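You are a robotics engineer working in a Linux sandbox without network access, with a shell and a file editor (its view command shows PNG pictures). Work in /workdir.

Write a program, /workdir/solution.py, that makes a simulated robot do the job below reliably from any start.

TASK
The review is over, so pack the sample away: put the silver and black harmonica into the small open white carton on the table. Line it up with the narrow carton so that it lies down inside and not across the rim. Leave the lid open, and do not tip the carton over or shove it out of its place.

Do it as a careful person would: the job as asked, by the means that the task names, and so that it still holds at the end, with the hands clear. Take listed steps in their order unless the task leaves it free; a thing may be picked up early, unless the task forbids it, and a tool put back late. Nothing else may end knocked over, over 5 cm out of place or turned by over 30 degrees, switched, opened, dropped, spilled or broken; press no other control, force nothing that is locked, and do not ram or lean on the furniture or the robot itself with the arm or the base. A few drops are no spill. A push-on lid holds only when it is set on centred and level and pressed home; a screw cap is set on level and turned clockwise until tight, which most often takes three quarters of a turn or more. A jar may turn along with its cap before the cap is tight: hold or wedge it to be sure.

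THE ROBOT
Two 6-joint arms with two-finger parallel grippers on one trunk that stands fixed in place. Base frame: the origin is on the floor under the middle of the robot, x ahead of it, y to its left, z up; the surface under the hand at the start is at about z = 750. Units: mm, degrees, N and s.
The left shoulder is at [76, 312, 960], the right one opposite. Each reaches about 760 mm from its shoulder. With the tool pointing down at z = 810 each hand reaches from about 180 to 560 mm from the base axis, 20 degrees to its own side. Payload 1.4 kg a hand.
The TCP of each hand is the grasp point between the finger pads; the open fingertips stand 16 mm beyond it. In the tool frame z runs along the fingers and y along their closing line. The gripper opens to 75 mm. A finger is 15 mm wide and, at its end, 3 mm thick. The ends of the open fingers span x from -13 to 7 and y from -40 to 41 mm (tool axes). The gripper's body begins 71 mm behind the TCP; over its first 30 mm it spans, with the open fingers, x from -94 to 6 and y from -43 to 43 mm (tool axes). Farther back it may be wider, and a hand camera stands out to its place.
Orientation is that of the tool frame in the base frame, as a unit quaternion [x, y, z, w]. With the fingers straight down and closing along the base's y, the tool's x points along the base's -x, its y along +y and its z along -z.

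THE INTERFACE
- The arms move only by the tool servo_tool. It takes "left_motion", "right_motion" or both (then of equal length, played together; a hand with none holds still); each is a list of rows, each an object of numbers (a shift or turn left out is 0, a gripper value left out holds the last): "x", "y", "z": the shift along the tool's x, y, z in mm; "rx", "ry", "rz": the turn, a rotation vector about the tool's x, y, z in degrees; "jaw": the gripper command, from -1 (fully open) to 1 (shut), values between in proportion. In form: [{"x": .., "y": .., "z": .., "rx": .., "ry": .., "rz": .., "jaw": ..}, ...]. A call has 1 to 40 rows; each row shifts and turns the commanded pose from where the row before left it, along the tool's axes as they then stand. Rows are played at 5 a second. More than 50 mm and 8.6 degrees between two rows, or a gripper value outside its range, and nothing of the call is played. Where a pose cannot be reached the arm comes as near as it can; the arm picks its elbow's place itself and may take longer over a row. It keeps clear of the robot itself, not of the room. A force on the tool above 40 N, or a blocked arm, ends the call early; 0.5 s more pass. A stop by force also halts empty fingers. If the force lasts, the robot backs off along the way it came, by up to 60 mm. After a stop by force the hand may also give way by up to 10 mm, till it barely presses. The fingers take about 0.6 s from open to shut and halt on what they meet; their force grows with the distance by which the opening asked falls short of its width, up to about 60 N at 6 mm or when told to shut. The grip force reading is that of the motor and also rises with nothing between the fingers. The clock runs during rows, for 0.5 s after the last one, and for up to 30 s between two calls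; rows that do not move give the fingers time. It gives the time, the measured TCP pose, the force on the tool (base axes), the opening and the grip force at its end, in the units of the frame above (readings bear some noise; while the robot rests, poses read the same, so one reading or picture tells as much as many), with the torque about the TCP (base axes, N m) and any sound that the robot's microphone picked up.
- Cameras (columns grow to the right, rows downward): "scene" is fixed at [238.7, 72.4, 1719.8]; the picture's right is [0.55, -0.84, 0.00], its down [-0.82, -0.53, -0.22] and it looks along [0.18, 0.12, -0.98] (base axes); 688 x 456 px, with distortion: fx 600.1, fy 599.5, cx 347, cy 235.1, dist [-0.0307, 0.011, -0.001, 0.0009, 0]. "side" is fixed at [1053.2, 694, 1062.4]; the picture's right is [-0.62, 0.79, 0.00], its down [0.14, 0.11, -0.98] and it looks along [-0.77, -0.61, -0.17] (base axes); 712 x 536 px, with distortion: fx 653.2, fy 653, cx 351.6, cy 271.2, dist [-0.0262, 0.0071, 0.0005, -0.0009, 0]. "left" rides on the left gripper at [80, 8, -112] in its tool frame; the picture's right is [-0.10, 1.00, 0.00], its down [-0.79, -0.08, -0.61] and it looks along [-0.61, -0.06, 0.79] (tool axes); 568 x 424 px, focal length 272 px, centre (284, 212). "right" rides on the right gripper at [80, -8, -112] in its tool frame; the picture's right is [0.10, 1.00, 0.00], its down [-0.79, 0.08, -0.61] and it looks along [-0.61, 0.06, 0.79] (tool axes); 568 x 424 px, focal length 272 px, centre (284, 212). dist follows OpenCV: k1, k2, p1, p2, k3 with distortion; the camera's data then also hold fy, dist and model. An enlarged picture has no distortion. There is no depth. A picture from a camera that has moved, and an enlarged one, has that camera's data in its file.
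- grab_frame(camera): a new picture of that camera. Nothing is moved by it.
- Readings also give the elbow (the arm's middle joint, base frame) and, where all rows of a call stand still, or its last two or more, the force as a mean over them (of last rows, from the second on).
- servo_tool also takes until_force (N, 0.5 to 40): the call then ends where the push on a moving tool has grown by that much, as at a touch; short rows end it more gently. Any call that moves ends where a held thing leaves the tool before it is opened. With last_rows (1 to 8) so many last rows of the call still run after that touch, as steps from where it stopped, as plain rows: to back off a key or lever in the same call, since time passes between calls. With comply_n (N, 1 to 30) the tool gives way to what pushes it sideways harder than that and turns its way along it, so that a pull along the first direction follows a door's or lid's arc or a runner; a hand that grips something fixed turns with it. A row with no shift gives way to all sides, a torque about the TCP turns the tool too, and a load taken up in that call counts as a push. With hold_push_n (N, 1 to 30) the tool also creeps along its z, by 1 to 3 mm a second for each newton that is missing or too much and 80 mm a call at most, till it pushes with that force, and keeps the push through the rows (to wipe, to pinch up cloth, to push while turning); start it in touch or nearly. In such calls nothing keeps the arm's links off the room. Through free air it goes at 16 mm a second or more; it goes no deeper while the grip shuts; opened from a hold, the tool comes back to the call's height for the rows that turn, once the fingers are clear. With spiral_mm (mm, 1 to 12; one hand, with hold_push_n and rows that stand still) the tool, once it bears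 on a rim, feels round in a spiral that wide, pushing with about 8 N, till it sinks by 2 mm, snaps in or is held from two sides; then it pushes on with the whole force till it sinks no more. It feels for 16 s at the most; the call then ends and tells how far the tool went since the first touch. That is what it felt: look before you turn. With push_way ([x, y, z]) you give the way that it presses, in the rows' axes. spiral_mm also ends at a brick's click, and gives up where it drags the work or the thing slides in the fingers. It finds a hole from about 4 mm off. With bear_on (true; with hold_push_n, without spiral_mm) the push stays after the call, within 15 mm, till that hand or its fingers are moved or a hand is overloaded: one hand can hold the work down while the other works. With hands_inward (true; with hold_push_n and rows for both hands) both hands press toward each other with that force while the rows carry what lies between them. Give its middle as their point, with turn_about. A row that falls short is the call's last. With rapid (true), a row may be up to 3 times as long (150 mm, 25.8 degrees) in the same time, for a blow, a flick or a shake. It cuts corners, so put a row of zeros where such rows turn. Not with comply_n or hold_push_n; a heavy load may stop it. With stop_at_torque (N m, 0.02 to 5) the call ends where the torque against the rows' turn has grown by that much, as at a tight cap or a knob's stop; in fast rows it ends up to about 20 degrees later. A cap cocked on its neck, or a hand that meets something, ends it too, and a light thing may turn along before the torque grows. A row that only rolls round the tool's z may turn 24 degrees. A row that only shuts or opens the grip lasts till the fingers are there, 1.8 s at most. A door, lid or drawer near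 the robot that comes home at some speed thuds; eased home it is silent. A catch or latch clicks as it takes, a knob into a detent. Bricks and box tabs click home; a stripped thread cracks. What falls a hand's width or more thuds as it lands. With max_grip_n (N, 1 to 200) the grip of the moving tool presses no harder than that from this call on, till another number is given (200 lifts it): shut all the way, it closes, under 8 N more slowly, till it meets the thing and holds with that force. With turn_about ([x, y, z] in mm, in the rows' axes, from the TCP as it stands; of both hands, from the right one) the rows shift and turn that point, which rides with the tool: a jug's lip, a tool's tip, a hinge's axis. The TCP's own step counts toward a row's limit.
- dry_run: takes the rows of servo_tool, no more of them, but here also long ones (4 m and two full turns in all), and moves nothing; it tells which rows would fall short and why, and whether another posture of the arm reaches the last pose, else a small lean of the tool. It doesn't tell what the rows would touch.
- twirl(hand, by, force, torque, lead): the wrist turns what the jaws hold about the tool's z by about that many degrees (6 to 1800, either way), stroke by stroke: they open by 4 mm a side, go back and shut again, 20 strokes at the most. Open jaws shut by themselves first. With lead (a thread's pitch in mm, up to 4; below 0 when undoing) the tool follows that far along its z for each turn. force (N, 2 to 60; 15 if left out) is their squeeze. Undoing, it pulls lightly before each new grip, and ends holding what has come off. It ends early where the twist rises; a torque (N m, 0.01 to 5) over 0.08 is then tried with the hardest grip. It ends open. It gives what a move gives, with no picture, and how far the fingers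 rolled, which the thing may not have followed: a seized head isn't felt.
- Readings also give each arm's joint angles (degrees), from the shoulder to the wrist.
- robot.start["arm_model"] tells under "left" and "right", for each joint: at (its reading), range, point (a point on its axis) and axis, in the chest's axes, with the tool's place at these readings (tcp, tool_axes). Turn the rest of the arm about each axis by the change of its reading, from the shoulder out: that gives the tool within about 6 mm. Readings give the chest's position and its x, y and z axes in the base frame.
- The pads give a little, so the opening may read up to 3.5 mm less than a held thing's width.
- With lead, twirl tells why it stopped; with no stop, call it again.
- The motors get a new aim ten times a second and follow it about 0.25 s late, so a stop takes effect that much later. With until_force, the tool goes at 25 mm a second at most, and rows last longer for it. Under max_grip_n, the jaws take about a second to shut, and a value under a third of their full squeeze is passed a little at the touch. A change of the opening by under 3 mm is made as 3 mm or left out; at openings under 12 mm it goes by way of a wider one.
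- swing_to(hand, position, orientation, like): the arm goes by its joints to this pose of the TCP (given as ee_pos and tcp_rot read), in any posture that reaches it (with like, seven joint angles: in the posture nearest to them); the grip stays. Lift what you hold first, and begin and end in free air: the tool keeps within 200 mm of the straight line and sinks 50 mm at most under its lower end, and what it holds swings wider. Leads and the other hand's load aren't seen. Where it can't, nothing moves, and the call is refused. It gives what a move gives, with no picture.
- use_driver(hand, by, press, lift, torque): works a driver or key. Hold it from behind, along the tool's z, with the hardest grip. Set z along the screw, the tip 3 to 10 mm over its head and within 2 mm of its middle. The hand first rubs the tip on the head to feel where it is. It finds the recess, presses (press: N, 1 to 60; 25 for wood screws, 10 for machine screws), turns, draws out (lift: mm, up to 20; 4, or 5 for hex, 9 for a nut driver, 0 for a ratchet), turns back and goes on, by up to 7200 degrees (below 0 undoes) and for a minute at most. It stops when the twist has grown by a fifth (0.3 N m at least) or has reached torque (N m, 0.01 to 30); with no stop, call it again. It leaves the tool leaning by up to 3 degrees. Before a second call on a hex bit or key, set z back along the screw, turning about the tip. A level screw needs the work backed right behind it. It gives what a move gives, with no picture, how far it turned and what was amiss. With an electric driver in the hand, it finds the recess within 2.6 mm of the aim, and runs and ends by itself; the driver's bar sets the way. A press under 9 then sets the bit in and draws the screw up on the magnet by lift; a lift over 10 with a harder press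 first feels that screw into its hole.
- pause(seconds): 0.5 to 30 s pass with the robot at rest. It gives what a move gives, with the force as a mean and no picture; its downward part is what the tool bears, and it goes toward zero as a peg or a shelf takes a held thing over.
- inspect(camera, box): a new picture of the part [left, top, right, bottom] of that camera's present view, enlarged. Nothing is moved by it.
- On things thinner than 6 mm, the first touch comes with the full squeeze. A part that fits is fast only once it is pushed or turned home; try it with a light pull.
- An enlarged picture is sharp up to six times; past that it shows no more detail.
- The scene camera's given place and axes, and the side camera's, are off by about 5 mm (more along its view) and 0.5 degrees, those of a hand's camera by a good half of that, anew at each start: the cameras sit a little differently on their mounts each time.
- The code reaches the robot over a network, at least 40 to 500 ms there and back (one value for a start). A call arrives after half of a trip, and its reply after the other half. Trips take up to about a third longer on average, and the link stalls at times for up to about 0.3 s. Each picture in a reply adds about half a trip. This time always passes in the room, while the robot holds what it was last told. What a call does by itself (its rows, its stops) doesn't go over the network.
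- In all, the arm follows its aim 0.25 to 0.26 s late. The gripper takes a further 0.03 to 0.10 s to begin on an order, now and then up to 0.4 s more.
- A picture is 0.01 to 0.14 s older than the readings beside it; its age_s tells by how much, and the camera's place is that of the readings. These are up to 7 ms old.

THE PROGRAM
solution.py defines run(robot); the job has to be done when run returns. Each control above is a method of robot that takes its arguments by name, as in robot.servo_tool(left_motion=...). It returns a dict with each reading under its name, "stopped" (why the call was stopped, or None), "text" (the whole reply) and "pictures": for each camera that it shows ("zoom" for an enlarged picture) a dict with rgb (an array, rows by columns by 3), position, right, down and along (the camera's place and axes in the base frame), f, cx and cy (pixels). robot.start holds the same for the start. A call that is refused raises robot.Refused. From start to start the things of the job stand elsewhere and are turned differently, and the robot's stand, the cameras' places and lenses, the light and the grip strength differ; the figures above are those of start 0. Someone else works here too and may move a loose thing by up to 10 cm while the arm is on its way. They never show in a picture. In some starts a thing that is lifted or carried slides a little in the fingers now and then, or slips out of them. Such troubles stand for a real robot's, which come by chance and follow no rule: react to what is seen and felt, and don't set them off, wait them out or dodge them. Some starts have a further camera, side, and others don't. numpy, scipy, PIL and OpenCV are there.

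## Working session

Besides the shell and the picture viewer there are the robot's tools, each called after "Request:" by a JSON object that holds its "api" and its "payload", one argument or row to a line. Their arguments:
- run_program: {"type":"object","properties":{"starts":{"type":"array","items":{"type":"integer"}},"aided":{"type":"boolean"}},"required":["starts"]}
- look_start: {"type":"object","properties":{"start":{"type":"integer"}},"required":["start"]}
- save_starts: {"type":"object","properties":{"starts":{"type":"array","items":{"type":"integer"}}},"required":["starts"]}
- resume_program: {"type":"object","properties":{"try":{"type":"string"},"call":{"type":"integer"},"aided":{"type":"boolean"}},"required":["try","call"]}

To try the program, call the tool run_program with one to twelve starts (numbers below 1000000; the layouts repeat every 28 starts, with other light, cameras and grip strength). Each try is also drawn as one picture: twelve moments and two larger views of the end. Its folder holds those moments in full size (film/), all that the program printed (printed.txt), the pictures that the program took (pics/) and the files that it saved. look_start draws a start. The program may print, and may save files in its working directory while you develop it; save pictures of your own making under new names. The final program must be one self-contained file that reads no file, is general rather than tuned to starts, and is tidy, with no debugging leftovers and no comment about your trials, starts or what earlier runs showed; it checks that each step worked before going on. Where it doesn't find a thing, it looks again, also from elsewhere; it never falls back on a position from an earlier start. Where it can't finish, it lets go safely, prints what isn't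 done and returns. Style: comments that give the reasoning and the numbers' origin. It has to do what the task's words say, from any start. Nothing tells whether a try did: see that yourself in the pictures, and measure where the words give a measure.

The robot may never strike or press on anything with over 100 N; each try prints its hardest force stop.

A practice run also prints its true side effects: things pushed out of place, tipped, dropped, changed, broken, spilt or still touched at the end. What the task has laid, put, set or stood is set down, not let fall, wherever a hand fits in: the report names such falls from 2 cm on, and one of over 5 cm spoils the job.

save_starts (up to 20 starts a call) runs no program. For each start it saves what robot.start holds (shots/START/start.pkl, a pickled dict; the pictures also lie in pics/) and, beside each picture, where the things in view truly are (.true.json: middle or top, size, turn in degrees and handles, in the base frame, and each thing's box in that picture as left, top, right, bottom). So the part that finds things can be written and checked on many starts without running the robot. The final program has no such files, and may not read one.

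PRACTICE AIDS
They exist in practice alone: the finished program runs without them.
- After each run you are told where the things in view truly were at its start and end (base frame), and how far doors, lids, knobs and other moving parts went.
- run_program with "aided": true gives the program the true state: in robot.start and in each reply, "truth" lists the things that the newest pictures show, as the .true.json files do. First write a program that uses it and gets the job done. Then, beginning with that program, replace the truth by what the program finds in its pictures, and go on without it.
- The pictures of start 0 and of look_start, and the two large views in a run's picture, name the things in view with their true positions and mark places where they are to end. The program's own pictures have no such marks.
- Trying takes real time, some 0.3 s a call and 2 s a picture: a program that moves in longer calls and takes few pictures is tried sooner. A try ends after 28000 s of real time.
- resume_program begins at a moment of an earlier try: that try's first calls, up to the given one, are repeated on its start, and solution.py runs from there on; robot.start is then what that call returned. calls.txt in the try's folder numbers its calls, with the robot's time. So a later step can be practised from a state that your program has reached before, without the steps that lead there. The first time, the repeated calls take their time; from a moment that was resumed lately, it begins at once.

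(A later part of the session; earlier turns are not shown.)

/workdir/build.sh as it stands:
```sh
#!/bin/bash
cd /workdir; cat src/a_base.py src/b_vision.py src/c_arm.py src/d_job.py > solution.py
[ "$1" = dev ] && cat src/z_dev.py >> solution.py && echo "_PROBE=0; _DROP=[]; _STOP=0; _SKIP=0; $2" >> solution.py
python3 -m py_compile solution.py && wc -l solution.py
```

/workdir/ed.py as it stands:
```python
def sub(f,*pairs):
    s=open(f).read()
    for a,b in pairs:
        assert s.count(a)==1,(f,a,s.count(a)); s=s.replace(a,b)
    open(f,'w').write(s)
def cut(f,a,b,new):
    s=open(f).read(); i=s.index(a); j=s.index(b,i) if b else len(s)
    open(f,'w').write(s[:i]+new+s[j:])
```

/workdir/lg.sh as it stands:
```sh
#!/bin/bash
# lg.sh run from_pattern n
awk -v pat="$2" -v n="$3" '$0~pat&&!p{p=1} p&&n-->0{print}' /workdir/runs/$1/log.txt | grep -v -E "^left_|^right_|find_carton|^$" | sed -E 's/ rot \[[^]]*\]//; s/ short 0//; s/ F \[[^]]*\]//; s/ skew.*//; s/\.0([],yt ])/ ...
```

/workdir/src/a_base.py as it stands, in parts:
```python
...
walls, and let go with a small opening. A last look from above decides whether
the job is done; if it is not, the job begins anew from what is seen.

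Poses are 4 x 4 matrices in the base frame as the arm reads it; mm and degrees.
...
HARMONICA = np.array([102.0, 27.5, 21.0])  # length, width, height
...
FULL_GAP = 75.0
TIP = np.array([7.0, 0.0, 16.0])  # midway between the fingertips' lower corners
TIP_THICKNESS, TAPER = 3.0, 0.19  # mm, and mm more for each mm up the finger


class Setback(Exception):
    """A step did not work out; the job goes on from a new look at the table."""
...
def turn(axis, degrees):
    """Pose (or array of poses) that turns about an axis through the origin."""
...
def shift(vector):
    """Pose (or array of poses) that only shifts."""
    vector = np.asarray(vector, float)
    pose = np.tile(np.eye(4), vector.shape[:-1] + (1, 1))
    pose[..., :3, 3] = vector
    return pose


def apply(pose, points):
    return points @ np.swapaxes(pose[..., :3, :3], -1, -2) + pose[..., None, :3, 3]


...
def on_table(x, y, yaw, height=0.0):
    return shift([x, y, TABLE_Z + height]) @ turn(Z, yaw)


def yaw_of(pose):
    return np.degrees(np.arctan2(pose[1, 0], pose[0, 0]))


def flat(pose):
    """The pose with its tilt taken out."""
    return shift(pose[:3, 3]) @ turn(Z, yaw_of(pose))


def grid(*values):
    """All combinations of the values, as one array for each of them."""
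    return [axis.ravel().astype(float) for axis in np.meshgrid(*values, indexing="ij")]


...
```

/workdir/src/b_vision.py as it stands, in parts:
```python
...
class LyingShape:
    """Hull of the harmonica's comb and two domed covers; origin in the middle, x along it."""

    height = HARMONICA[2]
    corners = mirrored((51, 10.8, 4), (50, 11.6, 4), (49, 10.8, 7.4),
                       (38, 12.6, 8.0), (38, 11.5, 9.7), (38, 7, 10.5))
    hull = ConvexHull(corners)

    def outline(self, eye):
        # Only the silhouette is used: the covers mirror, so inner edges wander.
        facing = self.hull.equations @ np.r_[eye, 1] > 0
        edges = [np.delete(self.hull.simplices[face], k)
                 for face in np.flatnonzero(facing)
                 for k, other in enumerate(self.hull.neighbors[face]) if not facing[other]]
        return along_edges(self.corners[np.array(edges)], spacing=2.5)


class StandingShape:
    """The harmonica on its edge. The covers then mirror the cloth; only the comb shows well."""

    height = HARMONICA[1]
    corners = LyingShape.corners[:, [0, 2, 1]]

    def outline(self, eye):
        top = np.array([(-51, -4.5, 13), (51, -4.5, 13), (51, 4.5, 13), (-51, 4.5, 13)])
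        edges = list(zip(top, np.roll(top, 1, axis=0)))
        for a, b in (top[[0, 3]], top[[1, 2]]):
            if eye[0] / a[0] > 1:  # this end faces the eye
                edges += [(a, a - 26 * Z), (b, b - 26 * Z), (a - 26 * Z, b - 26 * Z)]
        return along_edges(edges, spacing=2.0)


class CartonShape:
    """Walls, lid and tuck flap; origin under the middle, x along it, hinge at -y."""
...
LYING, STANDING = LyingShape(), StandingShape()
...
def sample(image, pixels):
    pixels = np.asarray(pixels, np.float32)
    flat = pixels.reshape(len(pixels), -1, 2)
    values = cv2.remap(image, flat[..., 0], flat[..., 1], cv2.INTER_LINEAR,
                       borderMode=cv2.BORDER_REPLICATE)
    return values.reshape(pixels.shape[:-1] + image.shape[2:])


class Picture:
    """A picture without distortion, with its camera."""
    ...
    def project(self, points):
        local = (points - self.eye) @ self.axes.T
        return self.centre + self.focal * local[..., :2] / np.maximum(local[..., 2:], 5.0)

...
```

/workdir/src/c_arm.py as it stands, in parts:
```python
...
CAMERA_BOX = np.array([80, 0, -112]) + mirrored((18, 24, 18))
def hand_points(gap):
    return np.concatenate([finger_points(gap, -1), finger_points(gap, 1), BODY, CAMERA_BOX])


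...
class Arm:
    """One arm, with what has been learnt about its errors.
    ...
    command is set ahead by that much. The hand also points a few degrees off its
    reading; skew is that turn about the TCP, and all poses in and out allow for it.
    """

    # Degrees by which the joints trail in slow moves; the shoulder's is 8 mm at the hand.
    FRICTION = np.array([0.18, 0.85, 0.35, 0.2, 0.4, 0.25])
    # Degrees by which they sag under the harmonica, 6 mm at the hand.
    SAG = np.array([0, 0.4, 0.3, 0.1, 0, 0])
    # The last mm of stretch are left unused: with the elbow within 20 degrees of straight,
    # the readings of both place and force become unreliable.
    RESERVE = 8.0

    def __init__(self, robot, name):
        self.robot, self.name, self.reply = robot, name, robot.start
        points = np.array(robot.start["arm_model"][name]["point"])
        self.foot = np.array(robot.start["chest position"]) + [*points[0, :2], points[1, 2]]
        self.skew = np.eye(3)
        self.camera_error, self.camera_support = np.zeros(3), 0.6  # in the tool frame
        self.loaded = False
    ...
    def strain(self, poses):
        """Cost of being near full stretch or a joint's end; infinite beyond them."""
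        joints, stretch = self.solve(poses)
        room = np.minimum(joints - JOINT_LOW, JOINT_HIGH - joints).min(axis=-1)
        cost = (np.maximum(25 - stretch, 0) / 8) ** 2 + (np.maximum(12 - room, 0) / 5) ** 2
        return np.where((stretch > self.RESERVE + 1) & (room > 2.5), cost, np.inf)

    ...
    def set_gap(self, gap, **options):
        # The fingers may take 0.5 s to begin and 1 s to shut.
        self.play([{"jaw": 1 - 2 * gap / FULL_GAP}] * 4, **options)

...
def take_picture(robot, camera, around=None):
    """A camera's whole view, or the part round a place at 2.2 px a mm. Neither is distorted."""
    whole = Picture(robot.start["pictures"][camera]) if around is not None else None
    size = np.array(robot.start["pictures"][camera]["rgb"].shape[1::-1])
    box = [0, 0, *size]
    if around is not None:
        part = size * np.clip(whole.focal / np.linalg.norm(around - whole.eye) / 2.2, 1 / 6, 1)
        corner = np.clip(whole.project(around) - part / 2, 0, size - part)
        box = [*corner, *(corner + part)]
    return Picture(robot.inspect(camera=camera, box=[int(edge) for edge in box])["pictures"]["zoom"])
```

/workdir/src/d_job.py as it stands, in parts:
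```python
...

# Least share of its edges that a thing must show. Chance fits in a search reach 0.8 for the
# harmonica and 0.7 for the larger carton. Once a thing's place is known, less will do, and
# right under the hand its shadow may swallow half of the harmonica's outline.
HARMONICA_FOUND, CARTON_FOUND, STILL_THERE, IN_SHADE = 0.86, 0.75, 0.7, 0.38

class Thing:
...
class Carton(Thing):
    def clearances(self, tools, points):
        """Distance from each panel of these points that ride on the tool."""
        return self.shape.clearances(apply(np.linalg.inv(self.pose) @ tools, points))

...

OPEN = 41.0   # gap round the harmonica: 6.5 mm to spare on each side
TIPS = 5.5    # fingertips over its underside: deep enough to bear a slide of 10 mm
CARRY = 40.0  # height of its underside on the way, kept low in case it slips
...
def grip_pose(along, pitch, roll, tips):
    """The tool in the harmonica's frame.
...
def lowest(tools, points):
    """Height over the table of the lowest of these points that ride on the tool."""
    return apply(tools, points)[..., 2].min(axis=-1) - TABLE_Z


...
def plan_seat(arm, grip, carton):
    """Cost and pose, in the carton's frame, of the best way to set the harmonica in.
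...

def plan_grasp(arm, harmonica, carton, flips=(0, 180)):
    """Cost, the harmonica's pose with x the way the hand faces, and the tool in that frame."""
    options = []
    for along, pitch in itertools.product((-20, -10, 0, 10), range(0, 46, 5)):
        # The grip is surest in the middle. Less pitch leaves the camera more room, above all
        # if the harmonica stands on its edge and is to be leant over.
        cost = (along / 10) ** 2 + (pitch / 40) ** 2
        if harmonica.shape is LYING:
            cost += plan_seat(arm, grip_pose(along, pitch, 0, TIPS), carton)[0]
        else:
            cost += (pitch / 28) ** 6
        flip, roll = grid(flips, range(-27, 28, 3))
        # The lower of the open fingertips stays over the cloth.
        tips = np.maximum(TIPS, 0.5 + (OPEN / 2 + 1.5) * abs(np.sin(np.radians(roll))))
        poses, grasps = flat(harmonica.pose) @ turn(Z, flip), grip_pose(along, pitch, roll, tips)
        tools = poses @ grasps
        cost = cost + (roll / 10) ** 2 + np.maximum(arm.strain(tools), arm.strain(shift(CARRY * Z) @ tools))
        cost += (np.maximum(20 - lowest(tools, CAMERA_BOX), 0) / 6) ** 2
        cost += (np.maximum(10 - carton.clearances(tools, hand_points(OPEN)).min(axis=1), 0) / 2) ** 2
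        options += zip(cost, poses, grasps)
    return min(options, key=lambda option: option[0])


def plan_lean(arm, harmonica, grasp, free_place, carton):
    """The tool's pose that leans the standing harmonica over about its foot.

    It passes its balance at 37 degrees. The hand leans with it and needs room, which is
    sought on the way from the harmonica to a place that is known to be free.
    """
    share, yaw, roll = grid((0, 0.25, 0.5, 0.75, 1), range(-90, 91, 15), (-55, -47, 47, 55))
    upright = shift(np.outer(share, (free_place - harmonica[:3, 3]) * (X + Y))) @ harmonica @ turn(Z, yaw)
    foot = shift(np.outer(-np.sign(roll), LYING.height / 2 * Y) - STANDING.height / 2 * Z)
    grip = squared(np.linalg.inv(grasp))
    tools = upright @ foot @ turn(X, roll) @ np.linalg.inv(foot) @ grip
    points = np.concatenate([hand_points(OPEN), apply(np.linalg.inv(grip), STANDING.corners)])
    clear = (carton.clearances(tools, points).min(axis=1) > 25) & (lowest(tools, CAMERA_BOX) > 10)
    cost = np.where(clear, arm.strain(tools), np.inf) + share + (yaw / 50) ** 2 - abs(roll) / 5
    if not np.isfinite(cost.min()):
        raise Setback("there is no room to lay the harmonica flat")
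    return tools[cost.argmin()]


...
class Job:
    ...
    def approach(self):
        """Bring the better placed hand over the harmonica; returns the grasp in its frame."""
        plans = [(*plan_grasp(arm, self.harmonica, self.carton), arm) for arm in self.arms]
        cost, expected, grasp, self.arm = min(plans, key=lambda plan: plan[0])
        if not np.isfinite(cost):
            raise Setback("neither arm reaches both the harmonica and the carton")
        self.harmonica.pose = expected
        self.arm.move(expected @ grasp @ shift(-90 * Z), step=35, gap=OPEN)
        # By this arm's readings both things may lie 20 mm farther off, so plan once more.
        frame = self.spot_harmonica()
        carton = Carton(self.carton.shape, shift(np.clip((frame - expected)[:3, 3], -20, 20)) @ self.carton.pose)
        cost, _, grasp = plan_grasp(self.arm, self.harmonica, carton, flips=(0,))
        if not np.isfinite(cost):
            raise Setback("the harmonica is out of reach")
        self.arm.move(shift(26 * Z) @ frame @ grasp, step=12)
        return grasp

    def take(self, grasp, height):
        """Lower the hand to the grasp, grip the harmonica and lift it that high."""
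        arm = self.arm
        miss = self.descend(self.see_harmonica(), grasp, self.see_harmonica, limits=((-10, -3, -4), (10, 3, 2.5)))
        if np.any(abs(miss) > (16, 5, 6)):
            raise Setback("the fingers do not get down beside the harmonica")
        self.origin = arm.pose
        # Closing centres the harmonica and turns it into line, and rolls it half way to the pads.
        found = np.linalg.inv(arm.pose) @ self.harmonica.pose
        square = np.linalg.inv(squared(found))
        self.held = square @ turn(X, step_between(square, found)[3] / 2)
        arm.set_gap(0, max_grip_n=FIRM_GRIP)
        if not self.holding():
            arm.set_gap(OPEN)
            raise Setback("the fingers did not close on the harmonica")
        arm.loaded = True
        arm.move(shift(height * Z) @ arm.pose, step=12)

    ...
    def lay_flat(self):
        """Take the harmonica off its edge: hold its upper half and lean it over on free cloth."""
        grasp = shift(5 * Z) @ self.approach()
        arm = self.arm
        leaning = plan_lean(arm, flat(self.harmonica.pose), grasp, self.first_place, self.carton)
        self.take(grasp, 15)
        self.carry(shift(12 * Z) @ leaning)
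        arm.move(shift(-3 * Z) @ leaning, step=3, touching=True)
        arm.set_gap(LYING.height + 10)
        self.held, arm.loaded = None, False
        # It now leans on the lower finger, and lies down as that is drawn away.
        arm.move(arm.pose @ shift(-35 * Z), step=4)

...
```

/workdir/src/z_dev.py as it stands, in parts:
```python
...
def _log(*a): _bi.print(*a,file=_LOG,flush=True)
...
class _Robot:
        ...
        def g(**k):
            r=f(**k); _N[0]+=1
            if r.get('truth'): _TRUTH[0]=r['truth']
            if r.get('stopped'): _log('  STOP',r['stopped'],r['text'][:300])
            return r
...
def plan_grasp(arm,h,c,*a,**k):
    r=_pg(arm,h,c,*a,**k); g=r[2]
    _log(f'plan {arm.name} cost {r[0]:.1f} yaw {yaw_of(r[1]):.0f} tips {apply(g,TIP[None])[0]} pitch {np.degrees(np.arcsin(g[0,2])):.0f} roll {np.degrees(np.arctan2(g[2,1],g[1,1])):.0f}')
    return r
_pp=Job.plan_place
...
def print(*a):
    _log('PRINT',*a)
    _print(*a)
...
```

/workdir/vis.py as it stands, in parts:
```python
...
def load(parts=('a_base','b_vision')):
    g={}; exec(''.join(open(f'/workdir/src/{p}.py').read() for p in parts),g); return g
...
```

```bash
cd /workdir; cp -r src /workdir/pics/src_backup_025; cat t_plan.py; cat vis.py | head -30; python3 - <<'E'
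from ed import *
sub('src/b_vision.py',
("    height = HARMONICA[2]\n    corners = mirrored","    _, width, height = HARMONICA\n    corners = mirrored"),
("    height = HARMONICA[1]\n    corners = LyingShape","    _, height, width = HARMONICA\n    corners = LyingShape"))
sub('src/d_job.py',
("OPEN = 41.0   # gap round the harmonica: 6.5 mm to spare on each side\n","SPARE = 13.5  # opening beyond the harmonica's width; the hand is placed to 3 mm\n"),
("    points = np.concatenate([hand_points(OPEN), apply(np.linalg.inv(grip), STANDING.corners)])",
 "    points = np.concatenate([hand_points(STANDING.width + SPARE), apply(np.linalg.inv(grip), STANDING.corners)])"),
("step=35, gap=OPEN)","step=35, gap=self.harmonica.shape.width + SPARE)"),
("            arm.set_gap(OPEN)\n            raise","            arm.set_gap(LYING.width + SPARE)\n            raise"),
("            arm.set_gap(OPEN)\n        self.held","            arm.set_gap(LYING.width + SPARE)\n        self.held"),
("grasp = shift(5 * Z) @ self.approach()","grasp = self.approach()"),
)
cut('src/d_job.py','def plan_grasp(','def plan_lean(','''def plan_grasp(arm, harmonica, carton, flips=(0, 180)):
    """Cost, the harmonica's pose with x the way the hand faces, and the tool in that frame."""
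    gap = harmonica.shape.width + SPARE
    # The fingers all along their way to the harmonica: a wall in between would be gripped too.
    points = np.concatenate([hand_points(gap - closed) for closed in (0, 6, 12)])
    # Beside a wall, the finger on that side may keep 4 mm closer to the harmonica.
    flip, roll, aside = grid(flips, range(-27, 28, 3), (-4, 0, 4))
    poses = flat(harmonica.pose) @ turn(Z, flip)
    # The lower of the open fingertips stays over the cloth.
    tips = np.maximum(TIPS, 0.5 + (gap / 2 + 1.5 + abs(aside)) * abs(np.sin(np.radians(roll))))
    options = []
    for along, pitch in itertools.product(range(-30, 31, 10), range(0, 46, 5)):
        # The grip is surest in the middle. Less pitch leaves the camera more room.
        cost = (along / 10) ** 2 + (pitch / 40) ** 2 + (roll / 10) ** 2 + (aside / 2.5) ** 2
        if harmonica.shape is LYING:
            grasps = grip_pose(along, pitch, roll, tips)
            cost += plan_seat(arm, grip_pose(along, pitch, 0, TIPS), carton)[0]
        else:
            # On its edge it is held by its upper half, and the camera needs room to lean with it.
            grasps = grip_pose(along, pitch, roll, tips + 5)
            cost += (pitch / 28) ** 6
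        grasps = shift(np.outer(aside, Y)) @ grasps
        tools = poses @ grasps
        cost += np.maximum(arm.strain(tools), arm.strain(shift(CARRY * Z) @ tools))
        cost += (np.maximum(20 - lowest(tools, CAMERA_BOX), 0) / 6) ** 2
        options += zip(cost, poses, grasps)
    best = (np.inf, None, None)
    for cost, pose, grasp in sorted(options, key=lambda option: option[0]):
        if cost >= best[0]:
            break
        room = carton.clearances(pose @ grasp, points).min()
        cost += (max(10 - room, 0) / 2) ** 2
        if room > 1.6 and cost < best[0]:
            best = (cost, pose, grasp)
    return best


''')
E
grep -n OPEN src/*.py; ./build.sh
```

```text
import pickle,time,numpy as np
for _f in ("a_base","b_vision","c_arm","d_job"): exec(open(f"/workdir/src/{_f}.py").read())
np.set_printoptions(precision=0,suppress=True,linewidth=200)
class R: pass
for s,(dx,dy) in ((0,(0,0)),(1,(50,0)),(3,(0,-50)),(11,(0,-100)),(12,(0,50)),(16,(50,50))):
    r=R(); r.start=pickle.load(open(f'shots/{s}/start.pkl','rb'))
    for n in('left','right'):
      out=[]
      for off in (0,12,25):
        arm=Arm(r,n); u=np.array([575+dx,40+dy])-arm.foot[:2]; u=u/np.linalg.norm(u)*off
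        C=Carton(CartonShape(140),on_table(550+dx+u[0],-53+dy+u[1],-26)); H=on_table(600+dx+u[0],130+dy+u[1],-90,10.5)
        t=time.time(); c,h,g=plan_grasp(arm,Thing(LYING,H),C)
        sq=squared(np.linalg.inv(g)); cs,seat=plan_seat(arm,sq,C)
        out.append(f'c{c:.1f} p{np.degrees(np.arcsin(g[0,2])):.0f} r{np.degrees(np.arctan2(g[2,1],g[1,1])):.0f} el{arm.solve(h@g)[0][2]:.0f}/{arm.solve(C.pose@seat@sq)[0][2]:.0f}' if np.isfinite(c) else 'inf')
      print(s,n,' | '.join(out),f'{time.time()-t:.1f}s')
import cv2,numpy as np
def load(parts=('a_base','b_vision')):
    g={}; exec(''.join(open(f'/workdir/src/{p}.py').read() for p in parts),g); return g
def undist(c):
    K=np.array([[c['f'],0,c['cx']],[0,c.get('fy',c['f']),c['cy']],[0,0,1]]); K2=K.copy();K2[1,1]=c['f']
    d=dict(c); d['rgb']=cv2.undistort(c['rgb'],K,np.array(c['dist']),None,K2) if 'dist' in c else c['rgb']; return d
def draw(rgb,fit,items,s=2,crop=True,hid=True):
    im=cv2.resize(rgb[:,:,::-1].copy(),None,fx=s,fy=s,interpolation=cv2.INTER_CUBIC); allp=[]
    if hid:
        cs,_=cv2.findContours(cv2.resize(fit.picture.hidden,None,fx=s,fy=s,interpolation=cv2.INTER_NEAREST),cv2.RETR_LIST,cv2.CHAIN_APPROX_SIMPLE); cv2.drawContours(im,cs,-1,(255,128,0),1)
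    for shape,pose,col in items:
        _,px,n,l=fit.edges(shape,pose); allp.append(px)
        for p in (px+0.5)*s-0.5: cv2.circle(im,(int(round(p[0]*4)),int(round(p[1]*4))),5,col,-1,cv2.LINE_AA,2)
    if crop and len(np.concatenate(allp)):
        p=np.concatenate(allp)*s; a=np.maximum(p.min(0)-30*s,0).astype(int); b=(p.max(0)+30*s).astype(int); im=im[a[1]:b[1],a[0]:b[0]]
    return im
src/b_vision.py:311:    wood = cv2.morphologyEx(red, cv2.MORPH_OPEN, np.ones((width, width)))
1175 solution.py
```

View /workdir/start0/pics/000_scene.png

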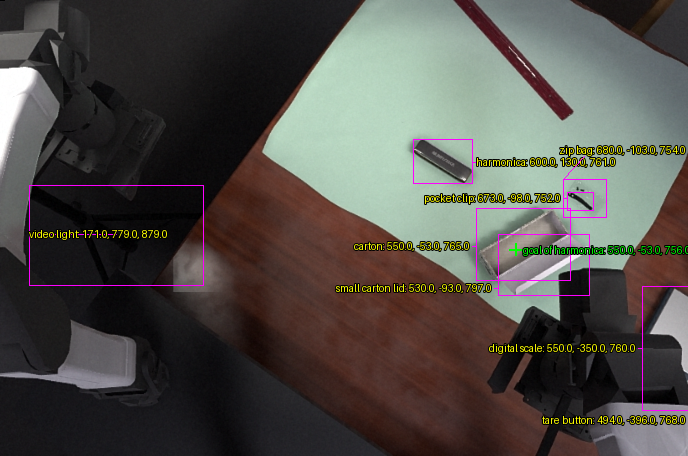

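```bash
cd /workdir; cat > t_plan2.py <<'E'
import pickle,time,numpy as np
for _f in ("a_base","b_vision","c_arm","d_job"): exec(open(f"/workdir/src/{_f}.py").read())
np.set_printoptions(precision=0,suppress=True,linewidth=200)
class R: pass
def desc(arm,T,C):
    t=time.time(); c,h,g=plan_grasp(arm,T,C)
    if not np.isfinite(c): return f'inf {time.time()-t:.1f}s'
    return f'c{c:.1f} y{yaw_of(h):.0f} tip{apply(g,TIP[None])[0]} p{np.degrees(np.arcsin(g[0,2])):.0f} r{np.degrees(np.arctan2(g[2,1],g[1,1])):.0f} room {C.clearances(h@g,hand_points(T.shape.width+SPARE)).min():.0f} {time.time()-t:.1f}s'
for s,(dx,dy) in ((0,(0,0)),(1,(50,0)),(3,(0,-50)),(11,(0,-100)),(12,(0,50)),(16,(50,50))):
    r=R(); r.start=pickle.load(open(f'shots/{s}/start.pkl','rb'))
    C=Carton(CartonShape(140),on_table(550+dx,-53+dy,-26)); H=on_table(600+dx,130+dy,-90,10.5)
    print(s,' | '.join(desc(Arm(r,n),Thing(LYING,H),C) for n in('left','right')))
for s,dy in((0,0),(11,-100)):
  r=R(); r.start=pickle.load(open(f'shots/{s}/start.pkl','rb'))
  C=Carton(CartonShape(140),on_table(550,-53+dy,-26))
  for shape in(STANDING,LYING):
    for slit,yaw in((10,-11),(10,0),(6,0),(3,0),(9,10)):
        H=C.pose@shift([0,25+slit+shape.width/2,shape.height/2])@turn(Z,yaw)
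        print(s,'SL'[shape is LYING],slit,yaw,' | '.join(desc(Arm(r,n),Thing(shape,H),C) for n in('left','right')))
E
python3 t_plan2.py
```

```text
0 c2.6 y-90 tip[ 0.  0. -5.] p30 r9 room 129 0.2s | c12.9 y90 tip[-10.   0.  -0.] p45 r-27 room 13 0.2s
1 c8.3 y-90 tip[-10.   0.  -3.] p40 r18 room 146 0.2s | inf 0.2s
3 c4.6 y-90 tip[ 0.  0. -5.] p40 r9 room 147 0.2s | c8.7 y90 tip[ 0.  0. -1.] p40 r-24 room 21 0.2s
11 c5.4 y-90 tip[-10.   0.  -5.] p45 r9 room 156 0.2s | c5.6 y90 tip[ 0.  0. -3.] p35 r-18 room 24 0.2s
12 c1.6 y-90 tip[ 0.  0. -5.] p30 r9 room 129 0.2s | inf 0.2s
16 c6.5 y-90 tip[ 0.  0. -3.] p40 r18 room 138 0.2s | inf 0.1s
0 S 10 -11 c10.4 y-37 tip[-20.   4.   0.] p30 r-9 room 8 0.1s | c23.1 y-37 tip[-30.   4.   0.] p30 r9 room 5 0.4s
0 S 10 0 c13.9 y-26 tip[0. 4. 1.] p30 r-15 room 5 0.2s | inf 0.3s
0 S 6 0 c26.0 y-26 tip[0. 4. 5.] p30 r-27 room 3 0.3s | inf 0.3s
0 S 3 0 c22.8 y-26 tip[-10.  -4.   0.] p30 r0 room 8 0.3s | c22.4 y-26 tip[ 0. -4.  0.] p25 r9 room 8 0.3s
0 S 9 10 c12.7 y-16 tip[10.  4.  2.] p30 r-18 room 6 0.1s | c33.4 y-16 tip[30.  4.  0.] p35 r6 room 2 0.3s
0 L 10 -11 c9.1 y-37 tip[-20.   4.  -5.] p30 r-9 room 8 0.3s | c21.9 y-37 tip[-30.   4.  -5.] p45 r6 room 5 0.4s
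0 L 10 0 c13.1 y-26 tip[ 0.  4. -3.] p30 r-15 room 5 0.4s | inf 0.4s
0 L 6 0 c24.7 y-26 tip[0. 4. 2.] p30 r-27 room 3 0.5s | inf 0.4s
0 L 3 0 c21.8 y-26 tip[ 0. -4. -5.] p35 r0 room 8 0.5s | c21.7 y-26 tip[ 0. -4. -5.] p30 r6 room 8 0.4s
0 L 9 10 c13.2 y-16 tip[10.  4. -1.] p35 r-21 room 7 0.4s | inf 0.5s
11 S 10 -11 c17.7 y-37 tip[-20.   4.   0.] p40 r-9 room 8 0.0s | c12.0 y-37 tip[-20.   4.   0.] p30 r-3 room 7 0.3s
11 S 10 0 c21.7 y-26 tip[-20.   4.   4.] p35 r-24 room 6 0.1s | c17.7 y-26 tip[-10.   4.   0.] p30 r-6 room 3 0.4s
11 S 6 0 c32.7 y-26 tip[-20.   4.   5.] p35 r-27 room 3 0.1s | c47.7 y-26 tip[-10.   4.   4.] p45 r-24 room 2 0.6s
11 S 3 0 c35.0 y-26 tip[-20.  -4.   0.] p40 r0 room 8 0.1s | c20.1 y-26 tip[ 0. -4.  0.] p20 r3 room 8 0.5s
11 S 9 10 c20.7 y-16 tip[0. 4. 5.] p35 r-27 room 6 0.1s | c16.4 y-16 tip[10.  4.  1.] p35 r-15 room 5 0.4s
11 L 10 -11 c9.9 y-37 tip[-20.   4.  -5.] p45 r-6 room 8 0.2s | c9.7 y-37 tip[-20.   4.  -5.] p40 r-6 room 8 0.4s
11 L 10 0 c15.8 y-26 tip[-10.   4.  -3.] p45 r-15 room 5 0.2s | c15.1 y-26 tip[ 0.  4. -5.] p40 r-12 room 4 0.6s
11 L 6 0 c27.8 y-26 tip[-10.   4.   2.] p45 r-27 room 3 0.3s | c29.0 y-26 tip[-10.   4.  -1.] p45 r-21 room 2 0.7s
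11 L 3 0 c23.4 y-26 tip[-10.  -4.  -5.] p45 r0 room 8 0.2s | c20.0 y-26 tip[ 0. -4. -5.] p25 r0 room 8 0.7s
11 L 9 10 c20.5 y-16 tip[10.  4.  1.] p45 r-24 room 7 0.2s | c14.4 y-16 tip[10.  4. -2.] p40 r-18 room 6 0.6s
```

```bash
cd /workdir; python3 - <<'E'
from ed import *
sub('src/d_job.py',
("for closed in (0, 6, 12)])","for closed in range(0, 25, 6)])"),
('raise Setback("neither arm reaches both the harmonica and the carton")','raise Setback("neither hand can get round the harmonica and bring it to the carton")'),
('raise Setback("the harmonica is out of reach")','raise Setback("the hand cannot get round the harmonica")'),
)
sub('src/z_dev.py',("g=r[2]\n    _log(f'plan","g=r[2]\n    if g is None: _log('plan',arm.name,'inf'); return r\n    _log(f'plan"))
E
python3 t_plan2.py | grep " 3 0"; ./build.sh dev "_DROP=[15,25,30,35,42]"
```

```text
0 S 6 0 c26.0 y-26 tip[0. 4. 5.] p30 r-27 room 3 0.4s | inf 0.4s
0 S 3 0 inf 0.5s | inf 0.4s
0 L 6 0 c24.7 y-26 tip[0. 4. 2.] p30 r-27 room 3 0.6s | inf 0.5s
0 L 3 0 inf 0.6s | inf 0.5s
11 S 10 0 c21.7 y-26 tip[-20.   4.   4.] p35 r-24 room 6 0.1s | c17.7 y-26 tip[-10.   4.   0.] p30 r-6 room 3 0.5s
11 S 6 0 c32.7 y-26 tip[-20.   4.   5.] p35 r-27 room 3 0.1s | c47.7 y-26 tip[-10.   4.   4.] p45 r-24 room 2 0.7s
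11 S 3 0 inf 0.1s | inf 0.7s
11 L 6 0 c27.8 y-26 tip[-10.   4.   2.] p45 r-27 room 3 0.3s | c29.0 y-26 tip[-10.   4.  -1.] p45 r-21 room 2 0.8s
11 L 3 0 inf 0.3s | inf 0.8s
1293 solution.py
```

Request:
{"api": "run_program", "payload": {
  "starts": [74],
  "aided": true
}}

```text
start 74: the program ran to its end; ended at 132 s after 77 calls; force stops 0; side effects: none; picture: runs/026_start74/film.png
truly, at the start (base frame, mm): harmonica middle [600.0, 30.0, 761.0], turned -90.0 degrees; carton middle [550.0, -153.0, 765.0], turned -26.0 degrees; small carton lid middle [530.0, -193.0, 797.0], turned to 140.0 degrees (shut 0.0, open 150.0); scale power button middle [494.0, -404.0, 768.0], slid to -0.0 (shut 0.0, open 2.0); digital scale middle [550.0, -450.0, 760.0], turned -90.0 degrees; tare button middle [494.0, -496.0, 768.0], slid to -0.0 (shut 0.0, open 2.0); pocket clip middle [673.0, -198.0, 752.0], turned -94.0 degrees; zip bag middle [680.0, -203.0, 754.0], its own corners [[665.0, -169.0, 752.0], [657.0, -231.0, 754.0], [697.0, -235.0, 755.0], [703.0, -173.0, 755.0]], 100% lying open; clip screw middle [689.0, -184.0, 752.0], turned -62.0 degrees; clip screw middle [690.0, -192.0, 752.0], turned 13.0 degrees
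truly, at the end (base frame, mm): harmonica middle [546.0, -155.0, 763.0], turned -24.0 degrees; carton middle [550.0, -156.0, 765.0], turned -23.0 degrees; video light middle [171.0, 679.0, 879.0], turned -90.0 degrees; scale power button middle [494.0, -404.0, 768.0], slid to -0.0 (shut 0.0, open 2.0); small carton lid middle [532.0, -197.0, 797.0], turned to 140.3 degrees (shut 0.0, open 150.0); tare button middle [494.0, -496.0, 768.0], slid to -0.0 (shut 0.0, open 2.0); digital scale middle [550.0, -450.0, 760.0], turned -90.0 degrees; calliper slider middle [483.0, -594.0, 757.0], slid to 12.0 (shut 0.0, open 145.0)
truly, parts that move: small carton lid turns from 0 (shut) to 150 (open) degrees: 140 at the start, 140 to 140.3 on the way, 140.3 at the end; scale power button slides from 0 (shut) to 2 (open) mm: -0 at the start, -0 to -0 on the way, -0 at the end; tare button slides from 0 (shut) to 2 (open) mm: -0 at the start, -0 to -0 on the way, -0 at the end; calliper slider slides from 0 (shut) to 145 (open) mm: 12 at the start, 12 to 12 on the way, 12 at the end; turntable button slides from 0 (shut) to 2 (open) mm: -0 at the start, -0 to -0 on the way, -0 at the end
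DROP 30 H[570.0, -109.0, 765.0]y-32.0t90 C[551.0, -153.0, 765.0]y-25.0t0
Setback: dropped on purpose.
The harmonica lies in the carton.
```

```bash
cd /workdir; python3 summ.py 026; ./lg.sh 026_start74 "DROP" 32
```

```text
74 LID140:.95 LID140:.95 SF.58 F.99 L4.7(p45 r9) R5.9(p35 r-21) H.77 L4.7(p45 r9) h.95 h.60 miss[-2.7 -2.1 -0.2] g0.0>27.3 l.68 l.65 c.82 g45.0>45.4 !!SETBACK dropped on purpose!! LID140:.95 LID140:.95 SF.85 L15.5(p35 r-12) R10.8(p30 r-3) SH.90 R10.8(p30 r-3) Sh.89 Sh.86 miss[1.5 -2.3 0. ] g0.0>20.5 g31.0>31.3 LID140:.95 LID140:.95 SF.56 F.99 L3.5(p45 r0) R4.6(p15 r21) H.79 L3.9(p45 r0) h.83 h.78 h.74 miss[-1. -2.1 0.2] g0.0>27.5 l.69 l.68 c.85 c.87 c.85 c.87 miss[0.3 -1.8 1.5] g31.1>31.3 REL room 33.3 [-3.9 -3.1 19.9] c.84 LID140:.96 LID140:.96 Sin.59 in.93 => The harmonica lies in th
DROP 30 H[570, -109, 765]y-32t90 C[551, -153, 765]y-25t0
SETBACK dropped on purpose
PRINT Setback: dropped on purpose.
[22] t38 park [544.5 -121.2 881. ] miss [0.3 0.4 -3.6] gap 45.4
[23] t42 park [260. 321. 1000.] miss [1. 2.1 4.8] gap 75.1
LID 140 sup 0.95 at [549.5 -146.4 743.6] yaw -25.1
LID 140 sup 0.95 at [550.2 -146.6 742.2] yaw -25.1
[26] fit16 find_harmonica S sup 0.85 at [565. -102.1 762.6] yaw 148.5 d [1. 3.4 -2.2 -0. -0.1 -1.5] H[570, -109, 765]y-32t90 C[551, -153, 765]y-25t0
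plan left cost 15.5 yaw -32 tips [-20. 4. 0.] pitch 35 roll -12
plan right cost 10.8 yaw -32 tips [-10. 4. 0.] pitch 30 roll -3
[27] t50 approach [521.2 -64.6 859.9] miss [0.5 -0.1 -1.2] gap 35.1
[28] fit17 spot_harmonica S sup 0.90 at [572.3 -111.6 770.5] yaw -33.7 d [11.2 -4.3 5.8 0.3 1.8 -2.1] H[570, -109, 765]y-32t90 C[551, -153, 765]y-25t0
plan right cost 10.8 yaw -34 tips [-20. 4. 0.] pitch 30 roll -3
[29] t53 approach [556.7 -95.4 813.9] miss [-3.1 2.1 -1.4] gap 35.1
[30] fit18 harmonica S sup 0.89 at [572. -110. 770.6] yaw -34 d [-1.1 1.2 0. -0.5 0.5 -0.3] H[570, -109, 765]y-32t90 C[551, -153, 765]y-25t0
[31] t56 descend [556.5 -93.7 798.9] miss [-0.9 -0.9 -1.8] gap 35.1
[32] t57 descend [556.5 -93.7 787.9] miss [-1.1 -0.8 0.1] gap 35.1
[33] fit19 harmonica S sup 0.86 at [570.8 -108.1 770.6] yaw -34 d [-2. 1. -0.1 -0.2 -0.1 -0. ] H[570, -109, 765]y-32t90 C[551, -153, 765]y-25t0
DESCEND miss [1.5 -2.3 0. ]
[34] set_gap 0 -> 20.5 f 35.7
[35] t61 take [555.5 -94.6 802.8] miss [-1.4 -1.1 -3. ] gap 20.2
[36] t63 carry [554.1 -95.7 814.8] miss [0.4 0. 1.1] gap 20.2
[37] t67 carry [555.7 -2.9 810.2] miss [-2. 1.3 -0.1] gap 20.2
[38] t68 carry [555.7 -2.9 795.2] miss [0.6 0.2 -1.1] gap 20.2
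[39] t70 lay_flat [555.7 -2.9 780.2] miss [2.2 1.2 2.7] gap 20.2
[40] set_gap 31 -> 31.3 f 0.4
[41] t74 lay_flat [529.9 -3.5 802.8] miss [1.6 1.7 -0.5] gap 31.3
[42] t76 park [531.5 -1.8 881. ] miss [1.9 -0.1 3.2] gap 31.3
```

View /workdir/runs/026_start74/film.png

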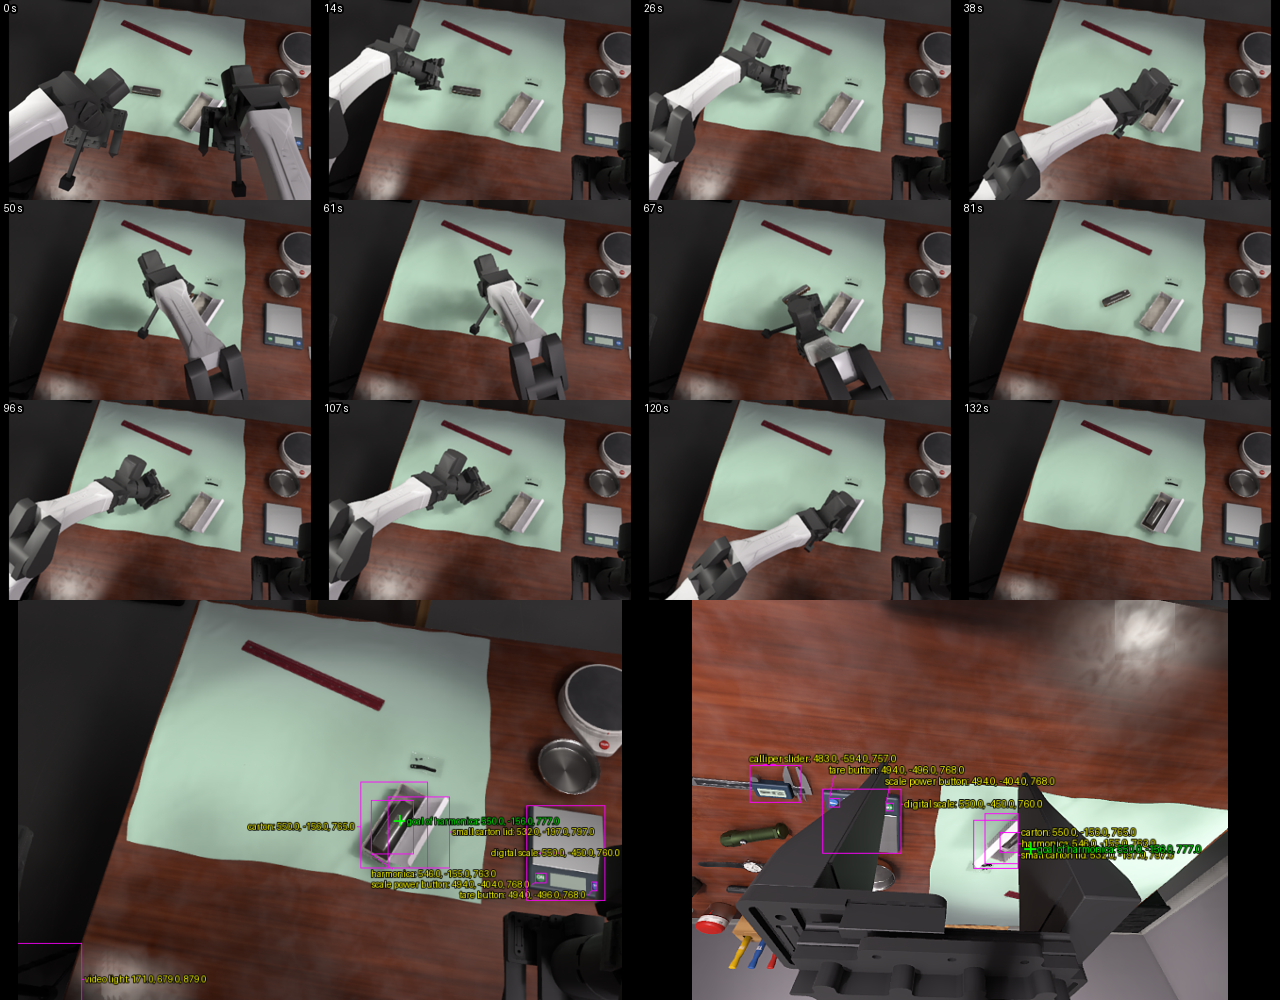

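```bash
cd /workdir; python3 - <<'E'
from ed import *
sub('src/a_base.py',
("TIP_THICKNESS, TAPER = 3.0, 0.19  # mm, and mm more for each mm up the finger\n",
 "TIP_THICKNESS, TAPER = 3.0, 0.19  # mm, and mm more for each mm up the finger\n"
 "SPARE = 13.5                      # opening beyond a thing's width: twice the hand's 3 mm of error a side\n"),
("TIP = np.array([7.0, 0.0, 16.0])  #","TIP = np.array([7.0, 0.0, 16.0])  #"),
("the job is done; if it is not, the job begins anew from what is seen.\n",
 "the job is done; if it is not, the job begins anew from what is seen. A harmonica\n"
 "that has slipped and stands on its edge is first laid flat again.\n"),
)
sub('src/b_vision.py',
("    _, width, height = HARMONICA\n","    height, opening = HARMONICA[2], HARMONICA[1] + SPARE\n"),
("    _, height, width = HARMONICA\n","    height, opening = HARMONICA[1], HARMONICA[2] + SPARE\n"),
("    flat = pixels.reshape(len(pixels), -1, 2)\n    values = cv2.remap(image, flat[..., 0], flat[..., 1], cv2.INTER_LINEAR,\n                       borderMode=cv2.BORDER_REPLICATE)",
 "    rows = pixels.reshape(len(pixels), -1, 2)\n    values = cv2.remap(image, rows[..., 0], rows[..., 1], cv2.INTER_LINEAR,\n                       borderMode=cv2.BORDER_REPLICATE)"),
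)
sub('src/c_arm.py',
("""    # The last mm of stretch are left unused: with the elbow within 20 degrees of straight,
    # the readings of both place and force become unreliable.
""","""    # The last 8 mm of stretch are left unused: the elbow is then within 20 degrees of straight,
    # and a small step of the hand takes a large turn of it.
"""),
("""    whole = Picture(robot.start["pictures"][camera]) if around is not None else None
    size = np.array(robot.start["pictures"][camera]["rgb"].shape[1::-1])
    box = [0, 0, *size]
    if around is not None:
        part = size * np.clip(whole.focal / np.linalg.norm(around - whole.eye) / 2.2, 1 / 6, 1)
        corner = np.clip(whole.project(around) - part / 2, 0, size - part)
        box = [*corner, *(corner + part)]
""","""    whole = Picture(robot.start["pictures"][camera])
    box = [0, 0, *whole.size]
    if around is not None:
        part = whole.size * np.clip(whole.focal / np.linalg.norm(around - whole.eye) / 2.2, 1 / 6, 1)
        corner = np.clip(whole.project(around) - part / 2, 0, whole.size - part)
        box = [*corner, *(corner + part)]
"""),
("""A camera's whole view, or the part round a place at 2.2 px a mm. Neither is distorted.""",
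 """A camera's whole view, or a fixed one's part round a place at 2.2 px a mm; undistorted."""),
)
sub('src/d_job.py',
("SPARE = 13.5  # opening beyond the harmonica's width; the hand is placed to 3 mm\n",""),
("    gap = harmonica.shape.width + SPARE\n","    gap = harmonica.shape.opening\n"),
("hand_points(STANDING.width + SPARE)","hand_points(STANDING.opening)"),
("gap=self.harmonica.shape.width + SPARE)","gap=self.harmonica.shape.opening)"),
("            arm.set_gap(LYING.width + SPARE)\n            raise","            arm.set_gap(self.harmonica.shape.opening)\n            raise"),
("            arm.set_gap(LYING.width + SPARE)\n        self.held","            arm.set_gap(self.harmonica.shape.opening)\n        self.held"),
("arm.set_gap(LYING.height + 10)","arm.set_gap(HARMONICA[2] + 10)"),
("""# Least share of its edges that a thing must show. Chance fits in a search reach 0.8 for the
# harmonica and 0.7 for the larger carton. Once a thing's place is known, less will do, and
# right under the hand its shadow may swallow half of the harmonica's outline.
""","""# Least share of its edges that a thing must show. A search asks for most, as any other oblong
# matches much of the harmonica's plain outline. Once a thing's place is known, less will do,
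# and right under the hand its shadow may swallow half of that outline.
"""),
)
E
sed -i 's/T.shape.width+SPARE/T.shape.opening/; s/shape.width\/2/(shape.opening-SPARE)\/2/' t_plan2.py
./build.sh; awk 'length>110{print FILENAME":"FNR": "length}' src/[a-d]*.py; python3 -m pyflakes solution.py 2>&1 | head; python3 - <<'E'
import re,ast
s=open('/workdir/solution.py').read(); t=ast.parse(s)
names=set()
for n in ast.walk(t):
    if isinstance(n,(ast.FunctionDef,ast.ClassDef)): names.add(n.name)
    if isinstance(n,ast.Name) and isinstance(n.ctx,ast.Store): names.add(n.id)
    if isinstance(n,ast.Attribute) and isinstance(n.ctx,ast.Store): names.add(n.attr)
print([n for n in names if len(re.findall(r'\b'+n+r'\b',s))<2])
E
```

```text
1175 solution.py
src/b_vision.py:292: 111
src/d_job.py:52: 114
src/d_job.py:65: 111
src/d_job.py:76: 111
src/d_job.py:77: 113
src/d_job.py:290: 111
src/d_job.py:301: 114
src/d_job.py:304: 114
src/d_job.py:354: 113
src/d_job.py:364: 114
src/d_job.py:432: 113
python3.13: No module named pyflakes
[]
```

```bash
cd /workdir; ls runs | tail -2; ./build.sh dev; tail -1 solution.py; grep -n "opening\|SPARE" src/[a-d]*.py
```

```text
025_start91
026_start74
1293 solution.py
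_PROBE=0; _DROP=[]; _STOP=0; _SKIP=0; 
src/a_base.py:7:walls, and let go with a small opening. A last look from above decides whether
src/a_base.py:35:SPARE = 13.5                      # opening beyond a thing's width: twice the hand's 3 mm of error a side
src/b_vision.py:17:    height, opening = HARMONICA[2], HARMONICA[1] + SPARE
src/b_vision.py:34:    height, opening = HARMONICA[1], HARMONICA[2] + SPARE
src/d_job.py:170:    gap = harmonica.shape.opening
src/d_job.py:216:    points = np.concatenate([hand_points(STANDING.opening), apply(np.linalg.inv(grip), STANDING.corners)])
src/d_job.py:351:        self.arm.move(expected @ grasp @ shift(-90 * Z), step=35, gap=self.harmonica.shape.opening)
src/d_job.py:374:            arm.set_gap(self.harmonica.shape.opening)
src/d_job.py:470:            arm.set_gap(self.harmonica.shape.opening)
```

Request:
{"api": "run_program", "payload": {
  "starts": [301]
}}

```text
start 301: the program ran to its end; ended at 46 s after 32 calls; force stops 0; side effects: none; picture: runs/027_start301/film.png
truly, at the start (base frame, mm): harmonica middle [600.0, 130.0, 761.0], turned -90.0 degrees; carton middle [550.0, -53.0, 765.0], turned -26.0 degrees; small carton lid middle [530.0, -93.0, 797.0], turned to 140.0 degrees (shut 0.0, open 150.0); scale power button middle [494.0, -304.0, 768.0], slid to -0.0 (shut 0.0, open 2.0)
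truly, at the end (base frame, mm): harmonica middle [545.0, -52.0, 763.0], turned -27.0 degrees; carton middle [551.0, -54.0, 765.0], turned -26.0 degrees; scale power button middle [494.0, -304.0, 768.0], slid to -0.0 (shut 0.0, open 2.0); tare button middle [494.0, -396.0, 768.0], slid to -0.0 (shut 0.0, open 2.0); calliper slider middle [483.0, -494.0, 757.0], slid to 12.0 (shut 0.0, open 145.0); digital scale middle [550.0, -350.0, 760.0], turned -90.0 degrees; digital calliper middle [474.0, -551.0, 754.0], turned -90.0 degrees; small carton lid middle [531.0, -94.0, 797.0], turned to 140.1 degrees (shut 0.0, open 150.0)
truly, parts that move: small carton lid turns from 0 (shut) to 150 (open) degrees: 140 at the start, 140 to 140.1 on the way, 140.1 at the end; scale power button slides from 0 (shut) to 2 (open) mm: -0 at the start, -0 to -0 on the way, -0 at the end; tare button slides from 0 (shut) to 2 (open) mm: -0 at the start, -0 to -0 on the way, -0 at the end; calliper slider slides from 0 (shut) to 145 (open) mm: 12 at the start, 12 to 12 on the way, 12 at the end
The harmonica lies in the carton.
```

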